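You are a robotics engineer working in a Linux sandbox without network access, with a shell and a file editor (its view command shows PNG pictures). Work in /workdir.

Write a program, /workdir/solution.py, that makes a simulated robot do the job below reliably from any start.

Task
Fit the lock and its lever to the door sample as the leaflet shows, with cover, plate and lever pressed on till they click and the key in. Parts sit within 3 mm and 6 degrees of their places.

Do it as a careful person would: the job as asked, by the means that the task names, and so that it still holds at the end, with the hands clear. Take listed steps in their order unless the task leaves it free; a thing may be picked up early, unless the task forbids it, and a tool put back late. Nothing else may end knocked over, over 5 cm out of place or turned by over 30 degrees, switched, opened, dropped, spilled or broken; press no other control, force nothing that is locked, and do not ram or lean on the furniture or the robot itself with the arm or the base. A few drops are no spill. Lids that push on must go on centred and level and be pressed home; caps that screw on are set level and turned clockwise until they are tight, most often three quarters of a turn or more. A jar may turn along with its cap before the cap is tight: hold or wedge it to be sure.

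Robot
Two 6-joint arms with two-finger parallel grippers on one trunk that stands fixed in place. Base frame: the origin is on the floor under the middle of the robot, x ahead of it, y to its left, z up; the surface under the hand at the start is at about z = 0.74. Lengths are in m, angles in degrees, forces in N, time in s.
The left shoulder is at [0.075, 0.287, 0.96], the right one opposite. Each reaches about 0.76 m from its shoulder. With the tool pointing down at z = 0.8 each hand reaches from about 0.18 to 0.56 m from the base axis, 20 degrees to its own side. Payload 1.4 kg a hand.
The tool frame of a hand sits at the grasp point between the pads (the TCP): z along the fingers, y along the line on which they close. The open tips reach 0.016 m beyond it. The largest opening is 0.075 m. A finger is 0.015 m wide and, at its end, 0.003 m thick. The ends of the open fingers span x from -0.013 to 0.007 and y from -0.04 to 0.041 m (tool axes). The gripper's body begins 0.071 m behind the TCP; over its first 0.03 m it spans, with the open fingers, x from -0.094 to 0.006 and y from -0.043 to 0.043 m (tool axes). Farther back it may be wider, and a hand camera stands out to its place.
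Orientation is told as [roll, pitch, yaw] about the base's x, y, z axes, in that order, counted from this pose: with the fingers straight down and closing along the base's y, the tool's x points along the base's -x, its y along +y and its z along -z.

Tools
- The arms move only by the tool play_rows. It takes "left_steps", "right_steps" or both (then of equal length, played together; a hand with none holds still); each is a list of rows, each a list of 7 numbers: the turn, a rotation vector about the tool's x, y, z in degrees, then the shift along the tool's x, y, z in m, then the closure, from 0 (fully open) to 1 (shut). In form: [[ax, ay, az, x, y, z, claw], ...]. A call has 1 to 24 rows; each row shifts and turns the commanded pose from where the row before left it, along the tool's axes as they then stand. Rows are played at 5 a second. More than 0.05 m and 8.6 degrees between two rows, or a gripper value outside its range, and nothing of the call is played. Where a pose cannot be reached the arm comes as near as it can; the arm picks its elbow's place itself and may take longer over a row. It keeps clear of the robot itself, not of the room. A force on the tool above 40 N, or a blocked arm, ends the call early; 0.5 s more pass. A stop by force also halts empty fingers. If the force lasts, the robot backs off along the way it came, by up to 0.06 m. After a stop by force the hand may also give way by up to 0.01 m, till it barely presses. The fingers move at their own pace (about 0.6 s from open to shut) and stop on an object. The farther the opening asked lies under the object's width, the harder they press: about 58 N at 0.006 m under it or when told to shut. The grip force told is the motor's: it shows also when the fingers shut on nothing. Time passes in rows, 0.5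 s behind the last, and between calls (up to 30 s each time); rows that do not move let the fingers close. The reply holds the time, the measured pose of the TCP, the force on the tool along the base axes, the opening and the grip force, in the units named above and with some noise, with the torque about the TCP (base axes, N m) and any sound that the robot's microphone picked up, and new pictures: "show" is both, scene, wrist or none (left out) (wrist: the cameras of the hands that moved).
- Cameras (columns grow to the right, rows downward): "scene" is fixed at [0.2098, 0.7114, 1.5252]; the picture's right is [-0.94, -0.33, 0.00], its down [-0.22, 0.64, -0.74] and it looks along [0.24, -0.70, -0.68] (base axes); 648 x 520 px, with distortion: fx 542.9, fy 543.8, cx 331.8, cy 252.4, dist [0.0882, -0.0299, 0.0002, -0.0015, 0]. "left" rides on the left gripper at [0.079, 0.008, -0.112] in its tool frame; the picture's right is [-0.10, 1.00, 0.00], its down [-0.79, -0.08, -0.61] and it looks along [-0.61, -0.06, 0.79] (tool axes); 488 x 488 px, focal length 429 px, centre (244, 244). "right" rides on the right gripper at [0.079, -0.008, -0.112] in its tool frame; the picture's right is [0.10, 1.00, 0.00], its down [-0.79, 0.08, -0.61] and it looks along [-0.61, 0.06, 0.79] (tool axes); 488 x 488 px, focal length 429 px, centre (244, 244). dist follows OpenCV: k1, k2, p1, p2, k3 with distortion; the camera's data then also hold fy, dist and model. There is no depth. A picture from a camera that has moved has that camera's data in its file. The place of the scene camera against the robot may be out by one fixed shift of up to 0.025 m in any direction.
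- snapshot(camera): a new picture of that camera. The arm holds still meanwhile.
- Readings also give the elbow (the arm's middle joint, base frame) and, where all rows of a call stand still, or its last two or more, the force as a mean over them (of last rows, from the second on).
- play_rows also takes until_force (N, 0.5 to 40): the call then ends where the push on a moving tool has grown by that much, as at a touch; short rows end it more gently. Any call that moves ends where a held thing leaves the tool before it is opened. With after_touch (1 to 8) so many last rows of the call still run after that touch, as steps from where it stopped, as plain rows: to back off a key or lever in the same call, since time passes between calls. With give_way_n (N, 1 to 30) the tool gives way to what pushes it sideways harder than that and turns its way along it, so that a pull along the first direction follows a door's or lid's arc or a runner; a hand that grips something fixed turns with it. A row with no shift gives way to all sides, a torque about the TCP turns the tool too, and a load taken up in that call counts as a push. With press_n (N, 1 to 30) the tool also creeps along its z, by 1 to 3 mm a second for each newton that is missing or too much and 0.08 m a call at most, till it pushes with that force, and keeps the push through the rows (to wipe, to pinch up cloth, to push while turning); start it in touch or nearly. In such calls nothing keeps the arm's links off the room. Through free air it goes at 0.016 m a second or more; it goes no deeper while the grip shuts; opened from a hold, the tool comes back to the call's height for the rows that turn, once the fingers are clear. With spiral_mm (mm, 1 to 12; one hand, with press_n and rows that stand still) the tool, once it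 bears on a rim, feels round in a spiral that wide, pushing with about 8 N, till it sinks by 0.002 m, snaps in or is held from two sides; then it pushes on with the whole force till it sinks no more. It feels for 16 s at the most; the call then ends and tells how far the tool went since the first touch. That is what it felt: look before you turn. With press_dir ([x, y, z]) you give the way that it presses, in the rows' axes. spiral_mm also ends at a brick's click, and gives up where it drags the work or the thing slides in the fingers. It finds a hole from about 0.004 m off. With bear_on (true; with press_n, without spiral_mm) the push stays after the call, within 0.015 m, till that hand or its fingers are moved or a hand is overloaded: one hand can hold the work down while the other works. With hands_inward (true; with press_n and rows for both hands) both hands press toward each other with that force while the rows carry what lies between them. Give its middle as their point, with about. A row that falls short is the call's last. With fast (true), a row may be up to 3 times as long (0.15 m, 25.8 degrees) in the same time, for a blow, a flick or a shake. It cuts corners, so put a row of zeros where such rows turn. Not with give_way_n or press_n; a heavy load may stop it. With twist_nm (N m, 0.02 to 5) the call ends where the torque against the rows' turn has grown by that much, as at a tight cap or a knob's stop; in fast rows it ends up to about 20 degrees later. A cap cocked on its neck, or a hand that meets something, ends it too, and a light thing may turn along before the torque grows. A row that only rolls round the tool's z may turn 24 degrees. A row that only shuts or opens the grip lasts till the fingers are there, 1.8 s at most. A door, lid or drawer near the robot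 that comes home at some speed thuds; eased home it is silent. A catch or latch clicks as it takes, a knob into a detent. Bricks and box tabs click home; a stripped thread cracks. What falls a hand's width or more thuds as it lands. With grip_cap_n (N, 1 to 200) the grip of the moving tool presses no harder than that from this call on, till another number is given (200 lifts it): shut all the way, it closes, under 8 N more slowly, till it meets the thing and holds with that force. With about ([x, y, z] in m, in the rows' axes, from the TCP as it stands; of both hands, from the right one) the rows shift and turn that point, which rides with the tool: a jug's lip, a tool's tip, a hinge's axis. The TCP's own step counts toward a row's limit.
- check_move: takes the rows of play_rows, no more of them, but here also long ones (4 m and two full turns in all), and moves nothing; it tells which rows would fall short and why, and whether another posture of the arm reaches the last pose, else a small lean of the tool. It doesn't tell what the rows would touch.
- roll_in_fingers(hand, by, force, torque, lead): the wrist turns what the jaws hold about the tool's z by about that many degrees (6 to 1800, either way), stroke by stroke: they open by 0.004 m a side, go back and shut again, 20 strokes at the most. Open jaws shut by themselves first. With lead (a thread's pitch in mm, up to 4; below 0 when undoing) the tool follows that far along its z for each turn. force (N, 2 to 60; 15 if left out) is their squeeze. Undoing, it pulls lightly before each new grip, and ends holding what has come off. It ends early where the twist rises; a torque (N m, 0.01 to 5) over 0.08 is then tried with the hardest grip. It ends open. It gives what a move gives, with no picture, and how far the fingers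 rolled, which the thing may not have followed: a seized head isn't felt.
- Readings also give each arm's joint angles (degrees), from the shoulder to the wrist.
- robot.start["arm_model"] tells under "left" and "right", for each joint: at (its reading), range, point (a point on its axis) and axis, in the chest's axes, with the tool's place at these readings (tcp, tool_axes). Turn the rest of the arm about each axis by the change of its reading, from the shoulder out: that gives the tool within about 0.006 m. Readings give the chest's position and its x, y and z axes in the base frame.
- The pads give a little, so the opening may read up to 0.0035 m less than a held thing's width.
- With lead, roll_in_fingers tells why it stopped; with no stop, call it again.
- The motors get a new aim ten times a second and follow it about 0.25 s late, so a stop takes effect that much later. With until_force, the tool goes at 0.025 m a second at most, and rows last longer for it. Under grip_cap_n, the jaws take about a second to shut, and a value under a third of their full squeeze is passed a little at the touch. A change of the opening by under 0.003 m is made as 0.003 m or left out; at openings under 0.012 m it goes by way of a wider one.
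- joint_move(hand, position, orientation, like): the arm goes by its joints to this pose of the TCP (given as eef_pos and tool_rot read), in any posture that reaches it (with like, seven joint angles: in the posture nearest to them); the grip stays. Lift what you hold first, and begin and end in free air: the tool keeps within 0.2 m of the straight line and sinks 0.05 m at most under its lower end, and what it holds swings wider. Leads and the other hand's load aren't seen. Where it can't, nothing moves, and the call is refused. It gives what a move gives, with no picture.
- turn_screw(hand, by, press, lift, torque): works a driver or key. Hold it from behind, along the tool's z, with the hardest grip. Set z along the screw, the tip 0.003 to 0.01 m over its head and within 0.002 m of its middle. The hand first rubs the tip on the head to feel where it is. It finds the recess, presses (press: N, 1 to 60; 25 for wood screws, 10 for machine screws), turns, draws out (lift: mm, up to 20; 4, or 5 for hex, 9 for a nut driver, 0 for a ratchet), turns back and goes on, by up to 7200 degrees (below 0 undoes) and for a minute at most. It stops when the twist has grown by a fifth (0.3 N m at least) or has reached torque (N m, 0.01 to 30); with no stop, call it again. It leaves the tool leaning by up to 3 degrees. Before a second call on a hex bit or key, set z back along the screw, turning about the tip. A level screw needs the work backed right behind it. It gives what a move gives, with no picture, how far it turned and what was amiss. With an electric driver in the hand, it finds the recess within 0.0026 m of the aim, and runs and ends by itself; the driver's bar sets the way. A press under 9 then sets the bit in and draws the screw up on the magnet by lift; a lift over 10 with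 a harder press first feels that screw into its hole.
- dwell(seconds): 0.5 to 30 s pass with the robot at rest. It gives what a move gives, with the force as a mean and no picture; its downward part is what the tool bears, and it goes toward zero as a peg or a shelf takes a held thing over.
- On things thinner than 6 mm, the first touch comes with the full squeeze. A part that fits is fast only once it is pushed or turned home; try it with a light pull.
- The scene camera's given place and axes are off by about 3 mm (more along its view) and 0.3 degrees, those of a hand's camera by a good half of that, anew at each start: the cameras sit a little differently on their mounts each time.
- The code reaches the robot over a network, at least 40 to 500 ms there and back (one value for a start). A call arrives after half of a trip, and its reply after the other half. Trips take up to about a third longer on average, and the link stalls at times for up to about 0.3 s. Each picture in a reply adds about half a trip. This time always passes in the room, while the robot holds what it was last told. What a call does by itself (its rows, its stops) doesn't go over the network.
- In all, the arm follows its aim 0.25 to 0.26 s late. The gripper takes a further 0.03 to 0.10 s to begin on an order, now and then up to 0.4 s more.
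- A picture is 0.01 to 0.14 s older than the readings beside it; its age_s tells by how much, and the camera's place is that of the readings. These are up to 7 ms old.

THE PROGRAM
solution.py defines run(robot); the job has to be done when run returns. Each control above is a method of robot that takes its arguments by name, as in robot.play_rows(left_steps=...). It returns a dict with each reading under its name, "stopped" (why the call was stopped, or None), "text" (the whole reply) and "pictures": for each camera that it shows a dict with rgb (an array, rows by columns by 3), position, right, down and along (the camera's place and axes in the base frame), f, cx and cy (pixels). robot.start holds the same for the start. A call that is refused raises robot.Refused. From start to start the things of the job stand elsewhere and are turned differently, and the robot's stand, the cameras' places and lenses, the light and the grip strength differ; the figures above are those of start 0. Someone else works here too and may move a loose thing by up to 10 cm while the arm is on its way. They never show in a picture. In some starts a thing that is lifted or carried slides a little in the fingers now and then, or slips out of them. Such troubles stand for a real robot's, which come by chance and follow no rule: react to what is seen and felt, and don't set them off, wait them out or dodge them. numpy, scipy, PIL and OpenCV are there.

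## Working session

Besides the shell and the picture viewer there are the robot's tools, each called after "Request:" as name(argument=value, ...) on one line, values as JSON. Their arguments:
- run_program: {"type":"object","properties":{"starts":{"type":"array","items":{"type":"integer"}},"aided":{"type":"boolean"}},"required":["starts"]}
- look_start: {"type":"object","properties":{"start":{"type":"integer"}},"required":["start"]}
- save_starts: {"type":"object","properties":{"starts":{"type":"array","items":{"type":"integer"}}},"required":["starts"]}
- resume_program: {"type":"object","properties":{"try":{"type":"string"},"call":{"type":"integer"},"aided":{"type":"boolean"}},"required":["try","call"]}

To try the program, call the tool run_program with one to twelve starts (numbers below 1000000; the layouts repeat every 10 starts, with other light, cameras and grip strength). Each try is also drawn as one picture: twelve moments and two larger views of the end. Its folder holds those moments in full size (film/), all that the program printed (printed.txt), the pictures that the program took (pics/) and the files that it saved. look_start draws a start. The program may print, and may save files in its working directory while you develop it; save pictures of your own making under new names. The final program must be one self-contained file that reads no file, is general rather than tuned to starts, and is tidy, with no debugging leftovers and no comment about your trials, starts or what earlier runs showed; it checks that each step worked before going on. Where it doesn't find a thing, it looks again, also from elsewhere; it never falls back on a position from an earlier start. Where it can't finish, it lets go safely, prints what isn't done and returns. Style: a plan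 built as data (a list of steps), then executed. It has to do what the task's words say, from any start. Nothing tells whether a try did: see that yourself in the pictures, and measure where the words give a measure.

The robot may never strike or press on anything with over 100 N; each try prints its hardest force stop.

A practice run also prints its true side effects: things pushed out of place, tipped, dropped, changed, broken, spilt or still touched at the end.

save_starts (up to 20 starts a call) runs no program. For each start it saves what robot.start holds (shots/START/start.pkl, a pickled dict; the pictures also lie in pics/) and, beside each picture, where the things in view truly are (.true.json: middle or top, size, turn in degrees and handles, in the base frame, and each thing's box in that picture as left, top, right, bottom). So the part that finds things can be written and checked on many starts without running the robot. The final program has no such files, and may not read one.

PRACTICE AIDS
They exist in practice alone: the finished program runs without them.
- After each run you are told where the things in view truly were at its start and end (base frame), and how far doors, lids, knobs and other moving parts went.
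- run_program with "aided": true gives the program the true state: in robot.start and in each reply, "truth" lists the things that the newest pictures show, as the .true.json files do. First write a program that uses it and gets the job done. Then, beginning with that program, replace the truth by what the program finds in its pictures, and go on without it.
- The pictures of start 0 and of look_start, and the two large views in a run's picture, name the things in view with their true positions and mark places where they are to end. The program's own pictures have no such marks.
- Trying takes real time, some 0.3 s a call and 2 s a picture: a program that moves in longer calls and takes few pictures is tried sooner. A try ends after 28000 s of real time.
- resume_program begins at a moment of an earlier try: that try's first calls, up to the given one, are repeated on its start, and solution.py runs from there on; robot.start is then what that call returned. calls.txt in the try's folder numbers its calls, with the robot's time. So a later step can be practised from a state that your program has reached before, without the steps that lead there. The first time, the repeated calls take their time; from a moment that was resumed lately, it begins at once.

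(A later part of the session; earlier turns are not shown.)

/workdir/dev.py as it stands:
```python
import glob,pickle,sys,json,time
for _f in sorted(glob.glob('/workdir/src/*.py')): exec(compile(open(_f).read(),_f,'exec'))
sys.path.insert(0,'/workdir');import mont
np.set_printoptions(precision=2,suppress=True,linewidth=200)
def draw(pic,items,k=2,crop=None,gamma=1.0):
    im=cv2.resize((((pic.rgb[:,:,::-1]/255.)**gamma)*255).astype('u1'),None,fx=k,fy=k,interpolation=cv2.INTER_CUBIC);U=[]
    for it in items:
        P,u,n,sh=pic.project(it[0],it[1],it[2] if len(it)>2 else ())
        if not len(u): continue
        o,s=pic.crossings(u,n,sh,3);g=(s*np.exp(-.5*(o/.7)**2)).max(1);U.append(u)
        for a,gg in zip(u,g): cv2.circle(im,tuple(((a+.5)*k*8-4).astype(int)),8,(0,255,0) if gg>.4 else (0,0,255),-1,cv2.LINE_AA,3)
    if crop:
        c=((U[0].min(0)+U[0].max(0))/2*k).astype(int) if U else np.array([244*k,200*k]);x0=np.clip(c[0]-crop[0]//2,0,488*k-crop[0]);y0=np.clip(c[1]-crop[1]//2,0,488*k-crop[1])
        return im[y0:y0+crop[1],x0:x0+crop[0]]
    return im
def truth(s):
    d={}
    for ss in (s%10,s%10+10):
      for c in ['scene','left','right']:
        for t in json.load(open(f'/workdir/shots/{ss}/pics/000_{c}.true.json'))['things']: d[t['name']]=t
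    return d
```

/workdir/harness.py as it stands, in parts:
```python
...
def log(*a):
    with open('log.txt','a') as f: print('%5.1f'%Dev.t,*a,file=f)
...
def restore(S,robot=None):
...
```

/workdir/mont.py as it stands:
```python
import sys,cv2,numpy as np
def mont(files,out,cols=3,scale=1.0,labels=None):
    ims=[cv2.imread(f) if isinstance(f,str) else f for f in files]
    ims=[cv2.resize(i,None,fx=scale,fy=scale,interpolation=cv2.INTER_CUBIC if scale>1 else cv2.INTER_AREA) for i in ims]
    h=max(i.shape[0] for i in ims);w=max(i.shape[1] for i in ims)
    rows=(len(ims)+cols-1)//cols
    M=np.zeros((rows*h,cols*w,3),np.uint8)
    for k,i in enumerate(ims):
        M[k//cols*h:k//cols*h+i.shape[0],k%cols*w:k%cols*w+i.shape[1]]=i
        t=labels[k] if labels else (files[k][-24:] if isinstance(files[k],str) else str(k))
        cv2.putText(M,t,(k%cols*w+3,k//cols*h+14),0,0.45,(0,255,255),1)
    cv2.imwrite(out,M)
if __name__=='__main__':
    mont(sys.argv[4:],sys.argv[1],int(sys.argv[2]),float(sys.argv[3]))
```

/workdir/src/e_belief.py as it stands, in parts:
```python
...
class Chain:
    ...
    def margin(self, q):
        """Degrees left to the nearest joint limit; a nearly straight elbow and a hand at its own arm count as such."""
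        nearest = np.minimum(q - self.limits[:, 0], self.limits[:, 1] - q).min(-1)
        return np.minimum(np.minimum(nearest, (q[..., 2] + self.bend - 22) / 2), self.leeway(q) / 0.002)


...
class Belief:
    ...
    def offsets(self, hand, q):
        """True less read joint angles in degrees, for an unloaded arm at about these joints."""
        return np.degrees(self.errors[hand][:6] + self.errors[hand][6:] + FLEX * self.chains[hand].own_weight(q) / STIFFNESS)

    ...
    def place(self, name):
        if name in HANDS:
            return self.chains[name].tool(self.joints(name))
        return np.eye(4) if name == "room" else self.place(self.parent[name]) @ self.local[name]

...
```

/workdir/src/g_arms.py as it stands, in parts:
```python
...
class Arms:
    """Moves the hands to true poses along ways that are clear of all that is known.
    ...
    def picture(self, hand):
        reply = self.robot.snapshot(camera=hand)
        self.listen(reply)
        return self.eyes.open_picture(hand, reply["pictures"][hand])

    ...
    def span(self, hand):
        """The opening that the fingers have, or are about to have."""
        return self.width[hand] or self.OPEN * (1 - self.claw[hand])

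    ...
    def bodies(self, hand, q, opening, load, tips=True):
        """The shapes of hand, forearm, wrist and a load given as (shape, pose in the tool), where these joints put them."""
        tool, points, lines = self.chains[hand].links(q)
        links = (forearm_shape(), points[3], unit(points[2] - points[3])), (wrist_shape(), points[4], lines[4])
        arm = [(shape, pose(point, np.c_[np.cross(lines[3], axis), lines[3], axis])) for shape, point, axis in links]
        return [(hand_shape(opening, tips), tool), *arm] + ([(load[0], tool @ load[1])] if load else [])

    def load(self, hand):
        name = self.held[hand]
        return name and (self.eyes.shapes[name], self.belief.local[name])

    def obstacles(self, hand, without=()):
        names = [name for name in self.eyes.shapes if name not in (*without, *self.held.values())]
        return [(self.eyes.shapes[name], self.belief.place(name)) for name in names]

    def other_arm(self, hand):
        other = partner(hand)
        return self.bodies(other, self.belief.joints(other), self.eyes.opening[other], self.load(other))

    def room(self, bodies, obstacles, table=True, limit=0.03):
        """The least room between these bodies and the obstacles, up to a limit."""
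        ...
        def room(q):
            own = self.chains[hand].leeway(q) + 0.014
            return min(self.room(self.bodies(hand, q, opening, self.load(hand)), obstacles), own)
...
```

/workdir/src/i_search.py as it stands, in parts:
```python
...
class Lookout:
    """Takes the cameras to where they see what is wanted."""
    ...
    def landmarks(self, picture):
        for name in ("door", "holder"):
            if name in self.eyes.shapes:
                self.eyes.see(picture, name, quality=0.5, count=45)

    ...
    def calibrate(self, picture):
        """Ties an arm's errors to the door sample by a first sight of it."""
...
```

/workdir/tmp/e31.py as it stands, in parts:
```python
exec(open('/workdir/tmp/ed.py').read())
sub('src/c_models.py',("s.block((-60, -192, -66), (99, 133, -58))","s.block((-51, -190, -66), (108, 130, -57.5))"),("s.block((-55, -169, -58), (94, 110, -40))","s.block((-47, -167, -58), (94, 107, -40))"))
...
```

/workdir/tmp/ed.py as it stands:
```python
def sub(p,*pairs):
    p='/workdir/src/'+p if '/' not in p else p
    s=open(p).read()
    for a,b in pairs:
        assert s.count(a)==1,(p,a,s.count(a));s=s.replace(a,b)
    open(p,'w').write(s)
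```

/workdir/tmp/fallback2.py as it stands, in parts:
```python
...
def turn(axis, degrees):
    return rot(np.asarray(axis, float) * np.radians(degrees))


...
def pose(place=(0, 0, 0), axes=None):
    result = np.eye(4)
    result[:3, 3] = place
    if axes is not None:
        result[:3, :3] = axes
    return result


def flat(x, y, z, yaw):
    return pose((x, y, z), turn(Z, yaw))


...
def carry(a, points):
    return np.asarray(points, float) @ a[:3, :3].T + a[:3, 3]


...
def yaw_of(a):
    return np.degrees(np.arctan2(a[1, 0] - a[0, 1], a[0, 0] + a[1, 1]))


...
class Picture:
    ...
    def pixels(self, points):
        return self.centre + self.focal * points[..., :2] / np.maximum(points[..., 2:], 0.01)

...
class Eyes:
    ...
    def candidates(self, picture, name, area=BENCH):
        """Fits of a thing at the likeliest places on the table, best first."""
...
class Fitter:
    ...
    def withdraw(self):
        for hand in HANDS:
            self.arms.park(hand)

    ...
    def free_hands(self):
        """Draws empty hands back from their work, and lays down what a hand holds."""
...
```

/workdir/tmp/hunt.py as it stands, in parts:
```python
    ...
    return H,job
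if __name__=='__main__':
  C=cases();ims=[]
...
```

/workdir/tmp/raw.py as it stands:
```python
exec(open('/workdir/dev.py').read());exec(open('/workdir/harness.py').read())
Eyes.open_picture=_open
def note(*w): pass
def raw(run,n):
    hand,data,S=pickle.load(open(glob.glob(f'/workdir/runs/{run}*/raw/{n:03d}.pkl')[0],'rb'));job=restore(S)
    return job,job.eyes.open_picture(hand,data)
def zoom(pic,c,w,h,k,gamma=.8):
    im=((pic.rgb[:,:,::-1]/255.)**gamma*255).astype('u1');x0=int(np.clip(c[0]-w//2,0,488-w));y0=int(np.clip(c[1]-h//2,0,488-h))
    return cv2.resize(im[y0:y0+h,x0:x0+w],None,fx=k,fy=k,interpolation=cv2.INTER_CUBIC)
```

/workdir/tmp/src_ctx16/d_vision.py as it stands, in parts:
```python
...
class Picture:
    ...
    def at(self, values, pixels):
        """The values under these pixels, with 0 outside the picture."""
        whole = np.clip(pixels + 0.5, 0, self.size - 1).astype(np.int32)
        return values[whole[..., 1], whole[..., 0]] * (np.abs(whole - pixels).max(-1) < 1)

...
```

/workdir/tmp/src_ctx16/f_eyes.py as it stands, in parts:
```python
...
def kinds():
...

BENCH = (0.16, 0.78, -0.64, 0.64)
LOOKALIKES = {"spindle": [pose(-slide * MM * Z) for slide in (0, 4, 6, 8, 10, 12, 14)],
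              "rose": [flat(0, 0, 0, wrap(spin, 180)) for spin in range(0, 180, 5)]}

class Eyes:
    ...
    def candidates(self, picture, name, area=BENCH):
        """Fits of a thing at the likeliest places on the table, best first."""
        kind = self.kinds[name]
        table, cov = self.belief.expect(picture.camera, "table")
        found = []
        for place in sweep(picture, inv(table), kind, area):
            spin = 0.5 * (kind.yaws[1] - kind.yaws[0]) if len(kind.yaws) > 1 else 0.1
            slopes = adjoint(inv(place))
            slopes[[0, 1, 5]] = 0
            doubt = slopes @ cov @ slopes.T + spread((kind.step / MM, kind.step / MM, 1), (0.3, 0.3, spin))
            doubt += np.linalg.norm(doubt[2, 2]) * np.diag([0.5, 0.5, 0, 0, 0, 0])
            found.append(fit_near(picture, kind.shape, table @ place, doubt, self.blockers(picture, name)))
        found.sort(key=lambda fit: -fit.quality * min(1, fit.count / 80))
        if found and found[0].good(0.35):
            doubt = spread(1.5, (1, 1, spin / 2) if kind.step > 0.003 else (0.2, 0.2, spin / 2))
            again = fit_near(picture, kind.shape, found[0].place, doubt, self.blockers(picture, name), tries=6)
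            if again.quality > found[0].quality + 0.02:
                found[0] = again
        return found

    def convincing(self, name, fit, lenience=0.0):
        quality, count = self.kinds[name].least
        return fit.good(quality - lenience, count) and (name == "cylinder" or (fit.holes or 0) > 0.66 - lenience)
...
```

```bash
cd /workdir && cat src/d_vision.py; cat src/h_parts.py
```

```text
# ---------------------------------------------------------------- pictures

class Picture:
    """A hand camera's picture with its edge strengths and the shapes that block part of it."""

    def __init__(self, data):
        self.rgb = data["rgb"]
        self.focal = data["f"]
        self.centre = np.array([data["cx"], data["cy"]]) - 0.5
        self.size = np.array(self.rgb.shape[1::-1])
        self.blockers = []
        self.smooth = cv2.GaussianBlur(self.rgb.astype(np.float32), (0, 0), 0.7)
        self.level = cv2.GaussianBlur(self.smooth.mean(2), (0, 0), 4) + 25
        dx, dy = (cv2.Sobel(self.smooth, -1, *k, scale=1 / 8) / self.level[..., None] for k in ((1, 0), (0, 1)))
        self.slopes = dx, dy
        self.faint = max(0.012, 1.6 * np.median(np.sqrt((dx * dx + dy * dy).sum(2))[:170]))
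        self.fields = {}
        red, green, blue = np.log(cv2.GaussianBlur(self.smooth, (0, 0), 1) + 8).transpose(2, 0, 1)
        warmth, yellow = red - blue, 1.5 * green - 0.5 * red - blue
        cool = np.clip(np.median(warmth[:170]), 0.27, 0.48) - warmth
        yellow -= np.clip(np.median(yellow[:170]), 0.1, 0.22)
        dark = np.median(green[:170]) - green
        dull = np.maximum(cool / 0.33, np.minimum((dark - 0.15) / 0.4, (cool + 0.17) / 0.12))
        black = np.minimum((dark - 0.25) / 0.35, cool / 0.2)
        self.tints = np.clip(np.dstack([cool / 0.33, (yellow - 0.1) / 0.15, (red - green - 0.6) / 0.3, dull, black]), 0, 1)
        brass = ((yellow > 0.15) & (self.level > 55)).astype(np.uint8)
        self.paints = {"grey": (cool > 0.12) & (self.level > 70), "any": np.ones(cool.shape, bool),
                       "brass": cv2.dilate(brass, np.ones((5, 5), np.uint8)) > 0}

    def at(self, values, pixels):
        """The values under these pixels, with 0 outside the picture."""
        whole = np.clip(pixels + 0.5, 0, self.size - 1).astype(np.int32)
        return values[whole[..., 1], whole[..., 0]] * (np.abs(whole - pixels).max(-1) < 1)

    def pixels(self, points):
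        return self.centre + self.focal * points[..., :2] / np.maximum(points[..., 2:], 0.01)

    def field(self, blur):
        """Per pixel: the edges' doubled direction and the way in which it gets brighter, both bounded."""
        if blur not in self.fields:
            dx, dy = self.slopes
            power = (dx * dx + dy * dy).sum(2) + (2 * self.faint) ** 2
            rise = 1 / np.sqrt(3 * (power + (4 * self.faint) ** 2))
            planes = [(dx * dx - dy * dy).sum(2) / power, 2 * (dx * dy).sum(2) / power,
                      dx.sum(2) * rise, dy.sum(2) * rise]
            self.fields[blur] = cv2.GaussianBlur(np.dstack(planes).astype(np.float32), (0, 0), blur)
        return self.fields[blur]

    def unblocked(self, points, blockers=()):
        """Which points, given in the camera's frame, are in the picture and not behind something."""
        pixels = self.pixels(points)
        free = (points[:, 2] > 0.03) & (pixels > 3).all(1) & (pixels < self.size - 4).all(1)
        for shape, place, grow in [*self.blockers, *blockers]:
            back = inv(place)
            free[free] = ~shape.hides(carry(back, points[free]), back[:3, 3], grow)
        return free

    def open_pixels(self, blockers=()):
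        """Which pixels look past the fingers and these shapes."""
        rows, columns = np.mgrid[0:self.size[1]:4, 0:self.size[0]:4] + 2.0
        rays = np.c_[(np.c_[columns.ravel(), rows.ravel()] - self.centre) / self.focal, np.ones(rows.size)]
        return self.unblocked(2 * rays, blockers).reshape(rows.shape).repeat(4, 0).repeat(4, 1)

    def project(self, shape, place, blockers=(), clip=True):
        """Points, pixels, edge normals and shades of a shape that stands at `place` in the camera's frame."""
        eye = inv(place)[:3, 3]
        edges = shape.seen_from(eye)
        if not shape.hollow:
            edges = edges[~shape.hides(edges[:, :3], eye)]
        if clip:
            edges = edges[self.unblocked(carry(place, edges[:, :3]), blockers)]
        pixels = self.pixels(carry(place, edges[:, :3]))
        along = unit(self.pixels(carry(place, edges[:, :3] + 1e-4 * edges[:, 3:6])) - pixels + 1e-12)
        return edges[:, :3], pixels, np.c_[along[:, 1], -along[:, 0]], edges[:, 6]

    def crossings(self, pixels, normals, shades, reach, most=5):
        """Offsets and strengths of the strongest edges that lie across each normal, within reach."""
        steps = np.arange(-reach - 1, reach + 1.01, 0.5)
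        along = np.c_[-normals[:, 1], normals[:, 0]]
        profile = 0
        for k in (-1.5, 0, 1.5):
            grid = ((pixels + k * along)[:, None] + steps[None, :, None] * normals[:, None]).astype(np.float32)
            profile = profile + cv2.remap(self.smooth, grid, None, cv2.INTER_CUBIC, borderMode=cv2.BORDER_REPLICATE)
        level = self.level[pixels[:, 1].astype(int), pixels[:, 0].astype(int)]
        slope = (profile[:, 2:] - profile[:, :-2]) / (3 * level[:, None, None])
        size = np.linalg.norm(slope, axis=2)
        before, here, after = size[:, :-2], size[:, 1:-1], size[:, 2:]
        peak = (here > after) & (here >= before) & ~((shades[:, None] > 0) & (slope[:, 1:-1].sum(2) > 0))
        offsets = steps[2:-2] + 0.25 * (before - after) / np.minimum(before - 2 * here + after, -1e-9)
        order = np.argsort(-here * peak, axis=1)[:, :most]
        here, peak, offsets = (np.take_along_axis(v, order, 1) for v in (here, peak, offsets))
        strength = peak * here ** 2 / (here ** 2 + (1.5 * self.faint) ** 2) * (0.75 + 0.25 * here / (here + 0.1))
        return np.where(peak, offsets, 0), strength


class Fit:
    """Where a shape stands in a camera's frame, how well its edges agree, and what they tell."""

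    def __init__(self, place, matches=(), shades=(), information=np.zeros((6, 6)), pull=np.zeros(6), depth_error=0 * Z):
        self.place, self.count = place, len(matches)
        self.quality = np.mean(matches) if self.count else 0.0
        self.merit = self.count * (self.quality - 0.35)
        holes = np.compress(shades, matches)
        self.holes = holes.mean() if len(holes) >= 10 else None
        noise = spread(0.12, 0.06) + np.pad(np.outer(depth_error, depth_error), (0, 3))
        temper = np.linalg.inv(np.eye(6) + information @ noise)
        self.information, self.pull = temper @ information, temper @ pull

    def good(self, quality=0.42, count=30):
        return self.quality >= quality and self.count >= count


def pixel_slopes(picture, place, points, normals):
    """How far each edge point moves along its normal as the shape shifts and turns in its own frame."""
    seen = carry(place, points)
    pull = picture.focal / seen[:, 2:] * np.c_[normals, -(normals * seen[:, :2]).sum(1) / seen[:, 2]]
    pull = pull @ place[:3, :3]
    return np.c_[pull, np.cross(points, pull)]


def refine(picture, shape, start, expected, stiffness, blockers=(), reach=6.0):
    """Draws a shape onto the picture's edges, first loosely, then tightly, held by a prior pose."""
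    place = start
    for reach, widths in ((reach, np.geomspace(reach / 2, 1.0, 6)), (3.0, (1.0, 0.8, 0.6, 0.5, 0.5))):
        points, pixels, normals, shades = picture.project(shape, place, blockers)
        if len(points) < 8:
            return Fit(place)
        offsets, strength = picture.crossings(pixels, normals, shades, reach)
        for width in widths:
            misses = offsets - ((picture.pixels(carry(place, points)) - pixels) * normals).sum(1)[:, None]
            likely = strength * np.exp(-0.5 * (misses / width) ** 2)
            share = likely / (likely.sum(1, keepdims=True) + 0.12)
            slopes = pixel_slopes(picture, place, points, normals)
            scale = 1 / (2.0 * width) ** 2
            information = scale * (slopes.T * share.sum(1)) @ slopes
            pull = scale * slopes.T @ (share * misses).sum(1) - stiffness @ six_of(inv(expected) @ place)
            place = place @ nudge(np.linalg.solve(information + stiffness, pull))
    matches = (strength * np.exp(-0.5 * (misses / 0.7) ** 2)).max(1)
    depth_error = (points.mean(0) - inv(place)[:3, 3]) * 0.3 / np.linalg.norm(pixels.std(0))
    return Fit(place, matches, shades, information, stiffness @ six_of(inv(expected) @ place), depth_error)


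def spread(shift_mm, turn_degrees):
    """The covariance of a pose with these standard deviations along and about its axes."""
    return np.diag(np.r_[np.broadcast_to(shift_mm, 3) * MM, np.radians(np.broadcast_to(turn_degrees, 3))] ** 2)


def agreement(picture, blur, pixels, normals, shades, free):
    """The mean agreement of edge samples with the picture, for many placings at once."""
    columns, rows = (np.clip(pixels[..., k] + 0.5, 0, picture.size[k] - 1).astype(np.int32) for k in (0, 1))
    nx, ny = normals[..., 0], normals[..., 1]
    weights = np.stack([nx * nx - ny * ny, 2 * nx * ny, -1.5 * nx * shades, -1.5 * ny * shades], -1)
    values = np.einsum("...k,...k->...", picture.field(blur)[rows, columns], weights.astype(np.float32))
    visible = picture.at(free, pixels)
    return (values * visible).sum(-1) / np.maximum(visible.sum(-1), 0.7 * len(shades))


def likely_moves(sights, covariance):
    """The small moves of a shape, drawn from a covariance, that bring its edges best onto those of the pictures.

    Each sight holds a picture, the shape's place in that camera's frame and what `project` gives for it.
    """
    random, root, draws = np.random.default_rng(0), np.linalg.cholesky(covariance), np.zeros((1, 6))
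    for size, blur in ((1.2, 3.0), (0.5, 2.0), (0.25, 1.2), (0.12, 1.2)):
        draws = np.repeat(draws, 900 // len(draws), 0)
        draws = draws + size * random.normal(size=draws.shape)
        moves, score = draws @ root.T, -0.001 * (draws ** 2).sum(1)
        turns = Rotation.from_rotvec(moves[:, 3:]).as_matrix().transpose(0, 2, 1)
        for picture, place, (points, _, normals, shades) in sights:
            keep = slice(None, None, max(1, len(points) * len(sights) // 110))
            pixels = picture.pixels(carry(place, points[keep] @ turns + moves[:, None, :3]))
            score += agreement(picture, blur, pixels, normals[keep], shades[keep], picture.paints["any"]) / len(sights)
        draws = draws[np.argsort(-score)[:15]]
    return [nudge(root @ draw) for draw in draws]


def fit_near(picture, shape, expected, covariance, blockers=(), tries=4):
    """The best fit of a shape near an expected pose. Starts are drawn from the pose's covariance."""
    stiffness = np.linalg.inv(covariance)
    points, _, normals, _ = edges = picture.project(shape, expected, blockers)
    if len(points) < 8:
        return Fit(expected)
    slopes = pixel_slopes(picture, expected, points, normals)
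    reach = np.sqrt(np.mean(np.einsum("ij,jk,ik->i", slopes, covariance, slopes)))
    starts = [expected]
    if reach > 1.5:
        starts += [expected @ move for move in likely_moves([(picture, expected, edges)], covariance)[:tries - 1]]
    fits = [refine(picture, shape, start, expected, stiffness, blockers, np.clip(2 * reach, 3, 7) if k == 0 else 4.0)
            for k, start in enumerate(starts)]

    def merit(fit):
        off = six_of(inv(expected) @ fit.place)
        return fit.quality * min(1, fit.count / (0.8 * len(points))) - 0.002 * off @ stiffness @ off
    return max(fits, key=merit)


def sweep(picture, camera, kind, area, most=4):
    """Likely poses on the table of a kind of thing, anywhere in the area (x0, x1, y0, y1)."""
    free, back = picture.open_pixels(), inv(camera)
    tile = 20 * kind.step
    grid = np.stack(np.meshgrid(*[(np.arange(20) - 9.5) * kind.step] * 2, [0.0]), -1).reshape(-1, 3)
    found = []
    for x in np.arange(area[0] + tile / 2, area[1] + tile / 2, tile):
        for y in np.arange(area[2] + tile / 2, area[3] + tile / 2, tile):
            probes = carry(back, grid[:, None] + carry(kind.resting, kind.probes) + (x, y, 0))
            fitting = picture.at(picture.paints[kind.paint] & free, picture.pixels(probes)).mean(1) >= 0.7
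            if not fitting.any():
                continue
            offsets = grid[fitting]
            blur = float(np.clip(np.round(kind.step * picture.focal / probes[..., 2].mean() * 1.2) / 2, 1, 4))
            for yaw in kind.yaws:
                place = flat(x, y, 0, yaw) @ kind.resting
                points, _, normals, shades = picture.project(kind.shape, back @ place, clip=False)
                keep = slice(None, None, max(1, len(points) // 70))
                seen = carry(back @ place, points[keep])[None] + (offsets @ back[:3, :3].T)[:, None]
                score = agreement(picture, blur, picture.pixels(seen), normals[keep], shades[keep], free)
                found.append((score.max() * np.sqrt(blur), shifted(place, offsets[score.argmax()])))
    found.sort(key=lambda entry: -entry[0])
    best = []
    for _, place in found[:60]:
        if len(best) < most and all(np.dot(apart(place, other), (100, 0.05)) > 1.2 for other in best):
            best.append(place)
    return best


# ---------------------------------------------------------------- the parts, their seats and their grips

class Grip:
    """A way to hold a part: the tool's pose in the part's frame, before the fingers shut and after.

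    The fingers come along `way`, opened by `slack` more than the width. To get hold of a thin
    part, their tips first have to `touch` what it lies on.
    """

    def __init__(self, tool, width, slack, cost, way, tolerance=(1.3, 1.3, 1.2), shut=None, touch=False):
        self.tool, self.shut = tool, tool if shut is None else shut
        self.width, self.opening = width * MM, (width + slack) * MM
        self.cost, self.way, self.tolerance, self.touch = cost, way, np.array(tolerance) * MM, touch

    def moved(self, move):
        """The like grip at another place of the part."""
        grip = copy(self)
        grip.tool, grip.shut, grip.way = move @ self.tool, move @ self.shut, move[:3, :3] @ self.way
        return grip


def grips_from_above(point, width, azimuths, cost=0.0, slack=14):
    """Grips with level closing that bring the fingertips' lowest corner down to a point."""
    found = []
    for azimuth in azimuths:
        for lean in range(-15, 60, 5):
            axes = downward(azimuth, lean)
            corner = min(((7, 0, 16), (-5, 0, 15)), key=lambda tip: (axes @ tip)[2])
            place = np.add(point, turn(Z, azimuth) @ X * -2 * np.sign(lean + 5)) - axes @ corner
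            found.append(Grip(pose(place * MM, axes), width, slack, cost + 0.12 * abs(lean - 5), -Z))
    return found


def lock_grips():
    """Grips from the front: one pad under the forend, the other over it with its tip on the case."""
    found = []
    for dip in range(14, 23, 2):
        along, _, up = turn(Y, dip).T
        for y in (-30, -17, -4):
            lower, upper = np.array([-55, y, -9.8]), np.array([-52, y, 9.8])
            tip = lower + along * (13.5 + (upper - lower) @ along)
            width = max((upper - lower) @ up, (7 - tip[2]) / up[2] - 0.5)
            for swing in range(-28, 29, 4):
                for side in (-1, 1):
                    axes = turn(Y, dip) @ turn(Z, swing) @ np.c_[side * Y, side * Z, X]
                    tool = pose((tip + up * width / 2 - axes @ (1, 0, 15.5)) * MM, axes)
                    cost = 0.35 * (dip - 14) ** 2 + 0.1 * abs(swing) + 0.15 * (y + 30)
                    shut = about((lower + upper) / 2, turn(Y, 13.5 - dip)) @ tool
                    found.append(Grip(tool, width, 20, cost, along, (3, 2.5, 1.0), shut))
    return found


class Part:
    """How a part is taken and fitted. Lengths are given in millimetres, the seat in the door's frame.

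    The part is lifted by `lift` to get free and starts `standoff` before its seat. Its `tip` may
    catch at the distances `catches`, and over the last `snap` it has to be pressed. A part with
    an `entry` pose goes in askew at first.
    """

    def __init__(self, name, seat, grips, lift, standoff, tip=(0, 0, 0), catches=(), snap=0, turns=(0,), twists=True,
                 way=-Z, weight=0.3, middle=(0, 0, 0), entry=None):
        self.name, self.grips, self.turns, self.twists = name, grips, turns, twists
        self.seat, self.way, self.weight = pose(np.array(seat) * MM), way, weight
        self.askew, self.entry = entry is not None, np.eye(4) if entry is None else entry
        self.lift, self.standoff, self.snap = lift * MM, standoff * MM, snap * MM
        self.tip, self.middle, self.catches = np.array(tip) * MM, np.array(middle) * MM, np.array(catches) * MM


LEADING_CORNER = np.array([24.7, -112.3, 0])
LOCK_DEPTH = 76.6


def parts():
    all_round = range(0, 360, 15)
    return {part.name: part for part in [
        Part("lock", (0, 0, -19.8), lock_grips(), 30, 85, way=X, weight=4.4, middle=(-18, -30, 0),
             entry=about(LEADING_CORNER, turn(Z, 3) @ turn(Y, 3))),
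        Part("cylinder", (0, -72, 13.3),
             grips_from_above((0, -3, -10.5), 17, (90, 270)) + grips_from_above((0, -8, -10.5), 33, (0, 180), 3)
             + grips_from_above((0, -1, -10.5), 17, (80, 100, 260, 280), 6),
             15, 60, (0, -6, -68), (54.7, 41.9), weight=2.3, middle=(0, -6, -34)),
        Part("spindle", (0, 0, 37), grips_from_above((0, 0, -22), 8, range(0, 360, 90)),
             32, 60, (0, 0, -92), (55, 42.2), turns=range(0, 360, 90), middle=(0, 0, -46)),
        Part("rose", (0, 0, 7.7), grips_from_above((0, 0, -6), 50, all_round, slack=20),
             18, 52, (0, 0, -7.8), (38, 10), turns=(0, 180)),
        Part("cover", (0, 0, 9), grips_from_above((0, 0, -7), 54, all_round, slack=20),
             12, 43, (0, 0, -5), (30, 7.7), 4, turns=all_round, twists=False),
        Part("plate", (0, -80.1, 8.9), grips_from_above((0, 0, -7), 54, all_round, slack=20),
             12, 21, (0, 8.1, -8.9), (13.3,), 4,
             entry=pose(2.5 * MM * Y) @ about((0, 8.1, -8.9), turn(X, -12))),
        Part("lever", (0, 0, 9), grips_from_above((0, 0, 28), 19, (0, 180)),
             32, 35, (0, 0, 0), (28.5,), 8, weight=1.5, middle=(45, 0, 45)),
        Part("key", (0, -72, 43.3),
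             grips_from_above((0, 0, -16), 24.9, (0, 180)) + grips_from_above((0, 0, -16), 5.7, (90, 270), 3),
             32, 33, (0, 0, -56), (26,)),
    ]}


ON_HOLDER = {"spindle": (spindle_shape, (-40, 75, 67), 0), "rose": (rose_shape, (30, 60, 7.7), 0),
             "lever": (lever_shape, (19.7, -60, 0), 2.2), "key": (key_shape, (-40, -60, 30), 0)}
```

```bash
cd /workdir && cat > tmp/t26.py <<'EOF'
exec(open('/workdir/tmp/raw.py').read())
from mont import mont
ims=[];lab=[]
run=sys.argv[1];true=np.array(eval(sys.argv[2]))
for n in eval(sys.argv[3]):
    job,p=raw(run,n);E=job.eyes;B=job.belief
    if 'door' not in E.shapes: continue
    job.lookout.landmarks(p)
    c=p.pixels(carry(inv(B.place(p.camera)),true))
    if not(0<c[0]<488 and 0<c[1]<400): print(n,'not in view');continue
    fits=E.candidates(p,'cylinder')
    near=E.candidates(p,'cylinder',(true[0]-.02,true[0]+.02,true[1]-.02,true[1]+.02))
    f=lambda fs:[(str(x),np.round(carry(B.place(p.camera),x.place[:3,3])/MM),round(yaw_of(B.place(p.camera)@x.place))) for x in fs[:2]]
    print(n,p.hand,c,f(fits),'|',f(near))
    a=zoom(p,c,120,120,3);b=cv2.resize((p.paints['brass']*255).astype('u1')[int(np.clip(c[1]-60,0,368)):,int(np.clip(c[0]-60,0,368)):][:120,:120],None,fx=3,fy=3)
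    ims.append(a);lab.append(str(n))
mont(ims,'tmp/m.png',4,1,lab)
EOF
python tmp/t26.py 080_start141 "(.251,-.301,.78)" "range(2,20)" 2>&1 | cut -c1-260
```

```text
2 not in view
3 not in view
4 right [287.57  23.61] [('0.49/160/0.00', array([ 263., -304.,  803.]), -90), ('0.41/100', array([ 245., -307.,  806.]), 111)] | [('0.52/130', array([ 262., -303.,  804.]), -89), ('0.41/100', array([ 245., -307.,  806.]), 111)]
5 not in view
6 not in view
7 not in view
8 not in view
9 not in view
10 left [  4.17 340.21] [('0.44/182/0.63', array([471., -92., 802.]), 8), ('0.43/206/0.42', array([474., -70., 803.]), -7)] | []
11 not in view
12 not in view
13 not in view
14 not in view
15 not in view
16 not in view
17 right [149.95  26.69] [('0.49/159/0.45', array([ 264., -302.,  804.]), -90), ('0.33/128/0.20', array([ 246., -305.,  806.]), 110)] | [('0.49/159/0.45', array([ 264., -302.,  804.]), -90), ('0.34/130/0.19', array([ 246., -305.,  806.]), 110)]
18 not in view
19 right [236.42 245.86] [('0.62/214/0.82', array([ 263., -302.,  804.]), -89), ('0.61/214/0.82', array([ 263., -302.,  805.]), -89)] | [('0.61/214/0.82', array([ 263., -302.,  804.]), -89), ('0.35/199/0.17', array([ 247., -306.,  808.]), 99)]
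```

View /workdir/tmp/m.png

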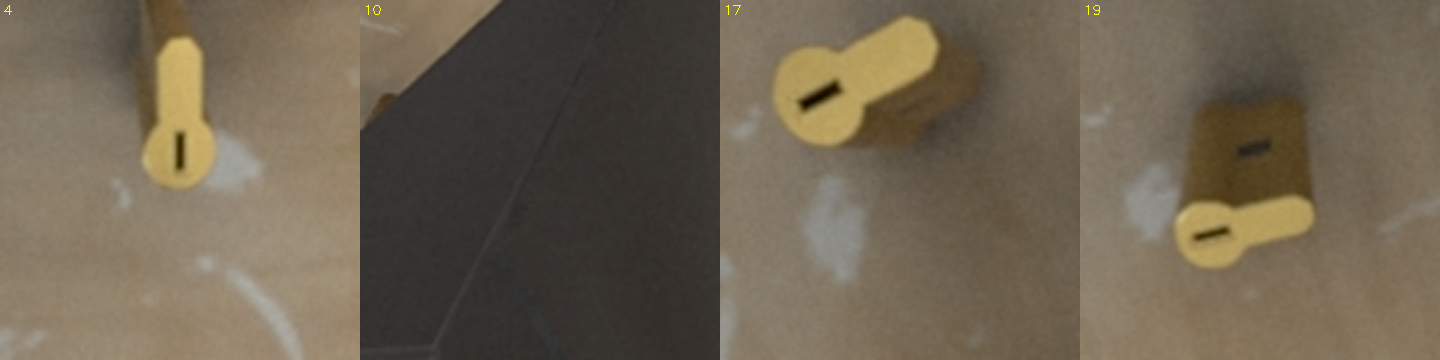

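```bash
cd /workdir && cat > tmp/t27.py <<'EOF'
exec(open('/workdir/tmp/raw.py').read())
TRUE={0:(.273,-.304),1:(.251,-.301),2:(.672,-.51),3:(.596,-.238),4:(.661,-.349),5:(.393,-.405),6:(.559,-.255),7:(.347,-.343),8:(.403,-.001),9:(.466,-.273)}
top=np.array([(6,0,0),(-6,0,0),(5,4,0),(-5,4,0),(5,-4,0),(-5,-4,0),(0,-10,0),(2,-14,0),(-2,-17,0),(0,-21,0)])*MM
out=[]
runs=sorted(glob.glob('runs/074_start*')+glob.glob('runs/063_start*')+['runs/080_start141','runs/076_start146'])[int(sys.argv[1])::2]
for r in runs:
    s=int(r.split('start')[1]);true=np.array(TRUE[s%10])
    last=[int(l.split()[2]) for l in open(r+'/log.txt').read().split('survey')[0].splitlines() if ' pic ' in l][-1]
    for n in range(1,min(last,19)+1):
        job,p=raw(r[5:],n);E=job.eyes;B=job.belief;L=job.lookout
        E.shapes.pop('cylinder',None)
        if p.hand in L.calibrated: L.landmarks(p)
        else: L.calibrate(p)
        if p.hand not in L.calibrated: continue
        for x in E.candidates(p,'cylinder'):
            if x.count<60 or x.quality<.38: continue
            W=B.place(p.camera)@x.place;mid=carry(W,(0,-.008,0))[:2]
            px=p.pixels(carry(x.place,top));br=p.at(p.tints[...,1],px)
            lum=p.at(p.smooth[...,1],px).mean()/np.median(p.smooth[:170,:,1])
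            out.append((s,n,np.linalg.norm(mid-true)/MM,x.quality,x.count,x.holes or -1,br.mean(),lum,yaw_of(W),*mid))
pickle.dump(out,open(f'tmp/cyl{sys.argv[1]}.pkl','wb'))
EOF
export OMP_NUM_THREADS=1 OPENBLAS_NUM_THREADS=1; (python tmp/t27.py 0 & python tmp/t27.py 1; wait) 2>&1 | tail -5; python - <<'EOF'
import pickle,numpy as np
np.set_printoptions(precision=2,suppress=True,linewidth=200,threshold=100000)
D=np.array(pickle.load(open('/workdir/tmp/cyl0.pkl','rb'))+pickle.load(open('/workdir/tmp/cyl1.pkl','rb')))
Y={0:177,1:-180,2:144,3:-128,4:-145,5:8,6:136,7:-41,8:-40,9:47}
dy=np.array([abs((d[8]-Y[int(d[0])%10]-90+180)%360-180) for d in D])
T=(D[:,2]<12)&(dy<20);print(len(D),T.sum())
print('true, low quality');print(D[T&(D[:,3]<.58)][:,:8])
print('true brass',np.percentile(D[T,6],[0,5,25,50]),'lum',np.percentile(D[T,7],[0,5,25,50]))
F=D[~T];print('false');print(np.c_[F,dy[~T]][np.argsort(-F[:,3])][:45][:,[0,1,2,3,4,5,6,7,9,10,11]])
EOF
```

```text
342 88
true, low quality
[[120.     4.     1.27   0.55 205.     0.08   1.     1.43]
 [120.     4.     1.34   0.55 205.     0.07   1.     1.43]
 [120.    11.     1.45   0.56 155.     0.61   1.     1.15]
 [120.    11.     1.36   0.55 156.     0.61   1.     1.15]
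 [128.     6.     4.83   0.56 154.    -1.     0.77   1.02]
 [130.     4.     1.92   0.58 204.     0.1    1.     1.12]
 [132.     3.     2.14   0.42 149.     0.19   0.4    0.86]
 [121.     4.     3.33   0.52 139.     0.09   1.     1.26]
 [121.     4.     3.22   0.52 139.     0.08   1.     1.26]
 [121.    11.     3.7    0.56 157.     0.65   1.     1.32]
 [121.    11.     3.7    0.56 157.     0.66   1.     1.32]
 [121.    11.     3.69   0.56 157.     0.66   1.     1.32]
 [131.     4.     3.7    0.47 135.     0.01   1.     1.07]
 [131.    17.     3.04   0.54 157.     0.56   1.     1.46]
 [131.    17.     2.91   0.54 156.     0.56   1.     1.46]
 [141.     4.     4.4    0.49 160.     0.     1.     1.39]
 [141.    17.     4.96   0.49 159.     0.45   1.     1.99]]
true brass [0.08 0.38 0.84 0.98] lum [0.68 0.7  0.87 0.97]
false
[[119.     4.    12.13   0.81 183.     0.91   1.     0.76   0.46  -0.28   1.28]
 [129.     4.    12.01   0.81 183.     0.89   0.98   0.8    0.46  -0.28   1.93]
 [119.     4.    12.49   0.81 183.     0.91   1.     0.76   0.46  -0.28   1.64]
 [124.     4.    23.21   0.76 235.     0.88   0.73   0.89   0.64  -0.34   1.09]
 [124.     4.    23.8    0.76 236.     0.89   0.73   0.89   0.64  -0.34   0.83]
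 [134.     4.    23.84   0.76 236.     0.91   0.73   0.88   0.64  -0.35   1.71]
 [134.     4.    23.24   0.76 236.     0.92   0.73   0.88   0.64  -0.35   2.2 ]
 [114.     4.    23.32   0.75 236.     0.82   0.78   0.76   0.64  -0.34   1.6 ]
 [114.     4.    23.87   0.74 236.     0.83   0.78   0.76   0.64  -0.34   1.41]
 [129.     6.    12.57   0.73 218.     0.89   0.38   1.06   0.46  -0.28   1.12]
 [124.     6.    23.13   0.73 201.     0.92   0.27   1.1    0.64  -0.36   1.9 ]
 [124.     3.    23.41   0.72 236.     0.89   0.94   0.73   0.64  -0.34   0.22]
 [132.    11.    27.65   0.72 216.     0.93   0.6    0.7    0.69  -0.49   3.28]
 [124.     3.    22.98   0.72 236.     0.89   0.94   0.73   0.64  -0.34   0.46]
 [132.    11.    27.2    0.72 216.     0.93   0.6    0.7    0.69  -0.49   3.16]
 [124.     6.    24.08   0.71 190.     0.89   0.29   1.11   0.64  -0.36   0.48]
 [134.     6.    25.13   0.71 157.     0.88   0.17   1.26   0.64  -0.36   7.4 ]
 [134.     6.    26.25   0.71 158.     0.89   0.17   1.29   0.64  -0.36   4.72]
 [114.     6.    27.7    0.71 142.     0.88   0.21   1.19   0.63  -0.36   5.62]
 [134.     6.    27.18   0.71 157.     0.88   0.17   1.29   0.63  -0.35   2.31]
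 [124.     6.    24.69   0.7  188.     0.85   0.27   1.1    0.64  -0.35   1.88]
 [114.     6.    28.15   0.7  140.     0.85   0.2    1.2    0.63  -0.36   1.56]
 [146.     6.     6.21   0.7  126.    -1.     0.42   1.05   0.56  -0.25 179.99]
 [114.     6.    27.14   0.7  142.     0.88   0.23   1.19   0.64  -0.36   8.52]
 [134.     3.    23.19   0.7  236.     0.89   0.95   0.82   0.64  -0.34   0.11]
 [136.     6.     7.27   0.7  125.    -1.     0.41   0.85   0.56  -0.25 177.95]
 [134.     3.    23.61   0.7  237.     0.89   0.95   0.82   0.64  -0.34   0.05]
 [136.     6.     3.73   0.69 129.    -1.     0.39   0.9    0.56  -0.25 160.02]
 [146.     6.     3.44   0.67 128.    -1.     0.39   1.07   0.56  -0.25 159.5 ]
 [116.     6.     6.77   0.67 129.    -1.     0.65   0.71   0.56  -0.25 159.44]
 [114.     3.    23.57   0.67 236.     0.81   0.87   0.78   0.64  -0.34   1.32]
 [132.     4.     8.32   0.67  70.    -1.     0.82   0.75   0.66  -0.51 175.59]
 [126.     6.     5.33   0.67 128.    -1.     0.56   0.8    0.56  -0.25 159.17]
 [114.     4.    14.28   0.66 133.    -1.     0.46   0.87   0.65  -0.34 154.22]
 [133.     6.    10.17   0.66 116.     0.76   0.65   0.7    0.59  -0.23  24.82]
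 [114.     3.    23.96   0.66 236.     0.81   0.87   0.78   0.64  -0.34   1.23]
 [122.     4.     6.82   0.66  63.    -1.     0.54   0.97   0.68  -0.51 175.48]
 [122.    14.    25.01   0.66 231.     0.88   0.08   0.96   0.69  -0.49   1.29]
 [122.    14.    25.57   0.65 231.     0.86   0.08   0.96   0.69  -0.49   0.19]
 [134.     4.    26.49   0.64 158.    -1.     0.98   0.74   0.64  -0.34 153.05]
 [116.     6.    13.43   0.64 138.    -1.     0.16   1.03   0.57  -0.26 159.33]
 [133.     6.     8.13   0.64 101.     0.8    0.42   0.78   0.59  -0.24  26.69]
 [135.     4.     2.33   0.63 143.    -1.     0.59   0.97   0.39  -0.4   32.7 ]
 [136.     6.    12.18   0.62 138.    -1.     0.02   1.12   0.57  -0.26 159.12]
 [122.     4.     4.33   0.62  78.    -1.     0.57   1.01   0.68  -0.51 150.16]]
```

```bash
cd /workdir && python - <<'EOF'
import pickle,numpy as np
np.set_printoptions(precision=2,suppress=True,linewidth=200,threshold=100000)
D=np.array(pickle.load(open('/workdir/tmp/cyl0.pkl','rb'))+pickle.load(open('/workdir/tmp/cyl1.pkl','rb')))
Y={0:177,1:-180,2:144,3:-128,4:-145,5:8,6:136,7:-41,8:-40,9:47}
dy=np.array([abs((d[8]-Y[int(d[0])%10]-90+180)%360-180) for d in D]);D=np.c_[D,dy]
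F=D[D[:,2]>40];print(len(F));print(F[np.argsort(-F[:,3])][:14][:,[0,1,2,3,4,5,6,7,9,10]]);print(F[np.argsort(-F[:,6])][:10][:,[0,1,2,3,4,5,6,7,9,10]])
W=D[(D[:,2]<40)&(dy>20)&(D[:,6]>.9)];print('wrong yaw, brass');print(W[np.argsort(-W[:,3])][:12][:,[0,1,2,3,4,5,6,7,11]])
EOF
```

```text
117
[[ 146.      5.    342.07    0.55   93.     -1.      0.03    1.12    0.48    0.08]
 [ 129.      5.    301.91    0.52  183.      0.68    0.43    0.47    0.46    0.03]
 [ 122.      1.   1047.29    0.49   80.     -1.      0.29    0.73    0.48    0.52]
 [ 119.      5.    315.29    0.48  226.      0.75    0.29    0.7     0.47    0.04]
 [ 126.      5.    207.49    0.48  156.      0.66    0.32    0.56    0.47   -0.07]
 [ 122.      1.   1042.78    0.48   80.     -1.      0.29    0.73    0.48    0.52]
 [ 135.      5.    240.95    0.47  108.     -1.      0.      1.03    0.49   -0.18]
 [ 132.     10.    419.94    0.47  190.      0.55    0.19    0.75    0.47   -0.14]
 [ 120.     10.    278.79    0.47  180.      0.48    0.12    0.76    0.47   -0.1 ]
 [ 137.      5.    388.25    0.46  171.      0.7     0.21    0.71    0.46    0.03]
 [ 146.      5.    325.98    0.46  217.      0.6     0.19    0.84    0.47    0.06]
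 [ 120.     10.    276.39    0.46  157.      0.42    0.13    0.75    0.47   -0.11]
 [ 119.      5.    316.57    0.46  196.      0.77    0.27    0.7     0.47    0.04]
 [ 121.     10.    289.03    0.46  185.      0.39    0.06    0.78    0.47   -0.12]]
[[ 121.      1.    888.92    0.41  140.     -1.      0.72    0.86    0.51    0.55]
 [ 132.      8.   1091.23    0.41  171.      0.42    0.7     1.13    0.51    0.57]
 [ 129.      8.    863.82    0.4   139.      0.24    0.7     0.7     0.51    0.59]
 [ 128.      9.    155.38    0.42  164.      0.51    0.69    0.43    0.51    0.11]
 [ 131.      1.    893.54    0.41  138.     -1.      0.65    0.94    0.51    0.55]
 [ 136.      5.    320.18    0.38  206.      0.56    0.54    0.45    0.47    0.05]
 [ 141.     10.    298.54    0.44  182.      0.63    0.49    0.51    0.47   -0.1 ]
 [ 146.      1.    805.94    0.43  177.      0.2     0.47    1.1     0.52    0.55]
 [ 124.      9.    661.43    0.38  219.      0.3     0.47    0.68    0.45    0.28]
 [ 118.      9.    160.76    0.4   188.      0.3     0.46    0.65    0.51    0.12]]
wrong yaw, brass
[[134.     4.    26.49   0.64 158.    -1.     0.98   0.74 153.05]
 [122.     4.    15.47   0.53 117.    -1.     1.     0.6  153.13]
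 [132.     3.    19.24   0.53 106.    -1.     1.     0.63 157.11]
 [116.     4.     6.97   0.52 155.    -1.     0.94   0.67 137.01]
 [124.     3.    25.75   0.51 183.     0.06   0.99   0.62 178.25]
 [136.     4.     1.16   0.51 160.     0.07   0.97   0.57 171.46]
 [114.     4.    26.67   0.51 183.     0.01   0.95   0.67 175.15]
 [134.     3.    25.05   0.5  183.     0.02   0.94   0.69 179.65]
 [132.     4.    16.57   0.5  120.    -1.     1.     0.65 152.27]
 [133.     4.    31.31   0.5  117.    -1.     1.     0.51 126.96]
 [133.     4.    30.33   0.5  116.    -1.     1.     0.52 127.2 ]
 [136.     4.     6.67   0.47 165.    -1.     1.     0.59 137.77]]
```

```bash
cd /workdir && cat > tmp/e32.py <<'EOF'
exec(open('/workdir/tmp/ed.py').read())
sub('src/f_eyes.py',
("""                found[0] = again
        return found
""","""                found[0] = again
        for fit in found if name == "cylinder" else ():
            fit.quality += 0.07 * picture.gleams(carry(fit.place, CYLINDER_TOP))
        return found
"""),
("""BENCH = (0.16, 0.78, -0.64, 0.64)
""","""BENCH = (0.16, 0.78, -0.64, 0.64)
CYLINDER_TOP = np.array([*product((-5, 5), (-4, 0, 4), [0]), *product([0], (-10, -14, -17, -21), [0])]) * MM
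"""))
sub('src/d_vision.py',
("""    def field(self, blur):
""",'''    def gleams(self, points):
        """Whether these points show brass that is brighter than the ground; its shaded sides then have faint edges."""
        brass, light = (self.at(values[..., 1], self.pixels(points)).mean() for values in (self.tints, self.smooth))
        return brass > 0.9 and light > np.median(self.smooth[:170, :, 1])

    def field(self, blur):
'''))
EOF
python tmp/e32.py; python tmp/t26.py 080_start141 "(.251,-.301,.78)" "(4,17,19)" 2>&1 | cut -c1-120
cat > tmp/mc.py <<'EOF'
# Monte-Carlo: random layouts, ideal robot; checks planning, routes and limits
import sys,time,traceback
exec(open('/workdir/tmp/raw.py').read())
S0=pickle.load(open('runs/080_start141/ck_%s.pkl'%[l.split()[2] for l in open('runs/080_start141/log.txt') if 'survey' in l][0],'rb'))
import copy as cp
def mark(*a): pass
EV=[]
def note(*w):
    if w[0] in ('TROUBLE','INSIST','RAKE','AGAIN'): EV.append(' '.join(str(x) for x in w[:3]))
    if w[0]=='TAKE': EV.append('%s:%s%.0f'%(w[1][:3],w[2][0],w[3]))
class M: worst=(1,'');busy='';rows=0
def follow(A,hand,path,force=0*Z,point=0*Z,free=True):
    C=A.chains[hand];B=A.belief
    who=[f.name for f in traceback.extract_stack()[-5:-1]]
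    for q in path:
        M.rows+=1
        m=C.margin(np.array(q))
        if m<-1: EV.append('LIMIT %.0f %s'%(m,who[-3:]))
    if 'travel' in who[-1:]:
        obs=A.obstacles(hand)+A.other_arm(hand)
        for q in path[1:-3]:
            r=A.room(A.bodies(hand,q+B.offsets(hand,q),A.span(hand),A.load(hand)),obs,limit=.005)
            if r<M.worst[0]: M.worst=(r,(M.busy,who[-2]))
    A.aim[hand]=B.q[hand]=np.array(path[-1]);B.give[hand]=np.zeros(6);A.eyes.opening[hand]=A.span(hand);return True
Arms.follow=follow
Arms.as_read=lambda A,hand,q:q-A.belief.offsets(hand,q)
def fingers(A,hand,opening):
    A.claw[hand]=float(np.clip(1-opening/A.OPEN,0,1))
    if opening==0: opening=sys._getframe(1).f_locals['grip'].width
    A.eyes.opening[hand]=opening;return opening
Arms.fingers=fingers
def shove(A,hand,force): A.clicks+=1
Arms.shove=shove
Arms.weigh=lambda A,hand,middle:A.weight[hand][0]
Lookout.confirm=lambda *a,**k:None
Lookout.look=lambda *a,**k:True
Fitter.look_at_load=lambda *a:None
def recover(job,t):
    job.free_hands()
Fitter.recover=recover
def layout(job,rng):
    B,E,A=job.belief,job.eyes,job.arms
    for h in HANDS: B.errors[h][:]=0;B.errors[h][:6]=rng.normal(size=6)*B.LASTING*.7
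    B.local['table']=pose(TABLE*Z,turn(Y,rng.uniform(-.3,1.2)))
    u=rng.uniform
    while True:
        P={'door':(u(.52,.585),u(-.08,.03),0),'lock':(u(.44,.66),u(.17,.33),u(-30,30)),'holder':(u(.35,.61),u(-.45,-.28),u(-30,30)),
           'cylinder':(u(.245,.68),u(-.52,.02),u(0,360)),'cover':(u(.29,.58),u(-.1,.45),0),'plate':(u(.28,.5),u(-.12,.3),u(0,360))}
        for k,(x,y,a) in P.items(): B.local[k]=flat(x,y,0,a)@E.kinds[k].resting
        B.local['lock']=B.local['lock']@pose((.0135,.03,0));B.local['rest']=B.local['lock'].copy()
        names=['stand','rest','holder','lever','cylinder','cover','plate','lock']
        if all(gap(E.shapes[a],B.place(a),E.shapes[b],B.place(b))>.024 for a,b in combinations(names,2) if {a,b} not in({'holder','lever'},{'lock','rest'})): return P
if __name__=='__main__':
  for seed in eval(sys.argv[1]):
    job=restore(cp.deepcopy(S0));rng=np.random.default_rng(seed);P=layout(job,rng);EV.clear();M.worst=(1,'');M.rows=0;t=time.time();res='ok'
    try:
        for name in job.parts:
            M.busy=name;job.fit(name)
        job.withdraw()
    except Setback as e: res='FAIL %s: %s'%(M.busy,e)
    except Exception as e: res='CRASH '+traceback.format_exc()[-600:]
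    print(seed,res,'%.0fs'%(time.time()-t),'worst %.0f %s'%(M.worst[0]/MM,M.worst[1]) if M.worst[0]<.004 else '',' '.join(EV)[:420],{k:np.round(np.array(v)*(1000,1000,1)).astype(int).tolist() for k,v in P.items()} if res!='ok' else '',flush=True)
EOF
export OMP_NUM_THREADS=1 OPENBLAS_NUM_THREADS=1; timeout 500 python tmp/mc.py "range(3)"
```

```text
4 right [287.57  23.61] [('0.56/160/0.00', array([ 263., -304.,  803.]), -90), ('0.41/100', array([ 245., -307.,  806.])
17 right [149.95  26.69] [('0.56/159/0.45', array([ 264., -302.,  804.]), -90), ('0.33/128/0.20', array([ 246., -305.,  
19 right [236.42 245.86] [('0.69/214/0.82', array([ 263., -302.,  804.]), -89), ('0.68/214/0.82', array([ 263., -302.,  
0 ok 10s  loc:l20 cyl:r21 spi:r14 ros:r13 cov:l15 pla:r16 lev:r14 key:r12 
1 ok 13s  loc:l23 cyl:r20 spi:r15 ros:r14 cov:r14 pla:r26 lev:r16 key:r14 
2 ok 16s  cyl:r43 loc:l20 cyl:r17 spi:r14 ros:r13 cov:l15 pla:r14 lev:r14 key:r13 
```

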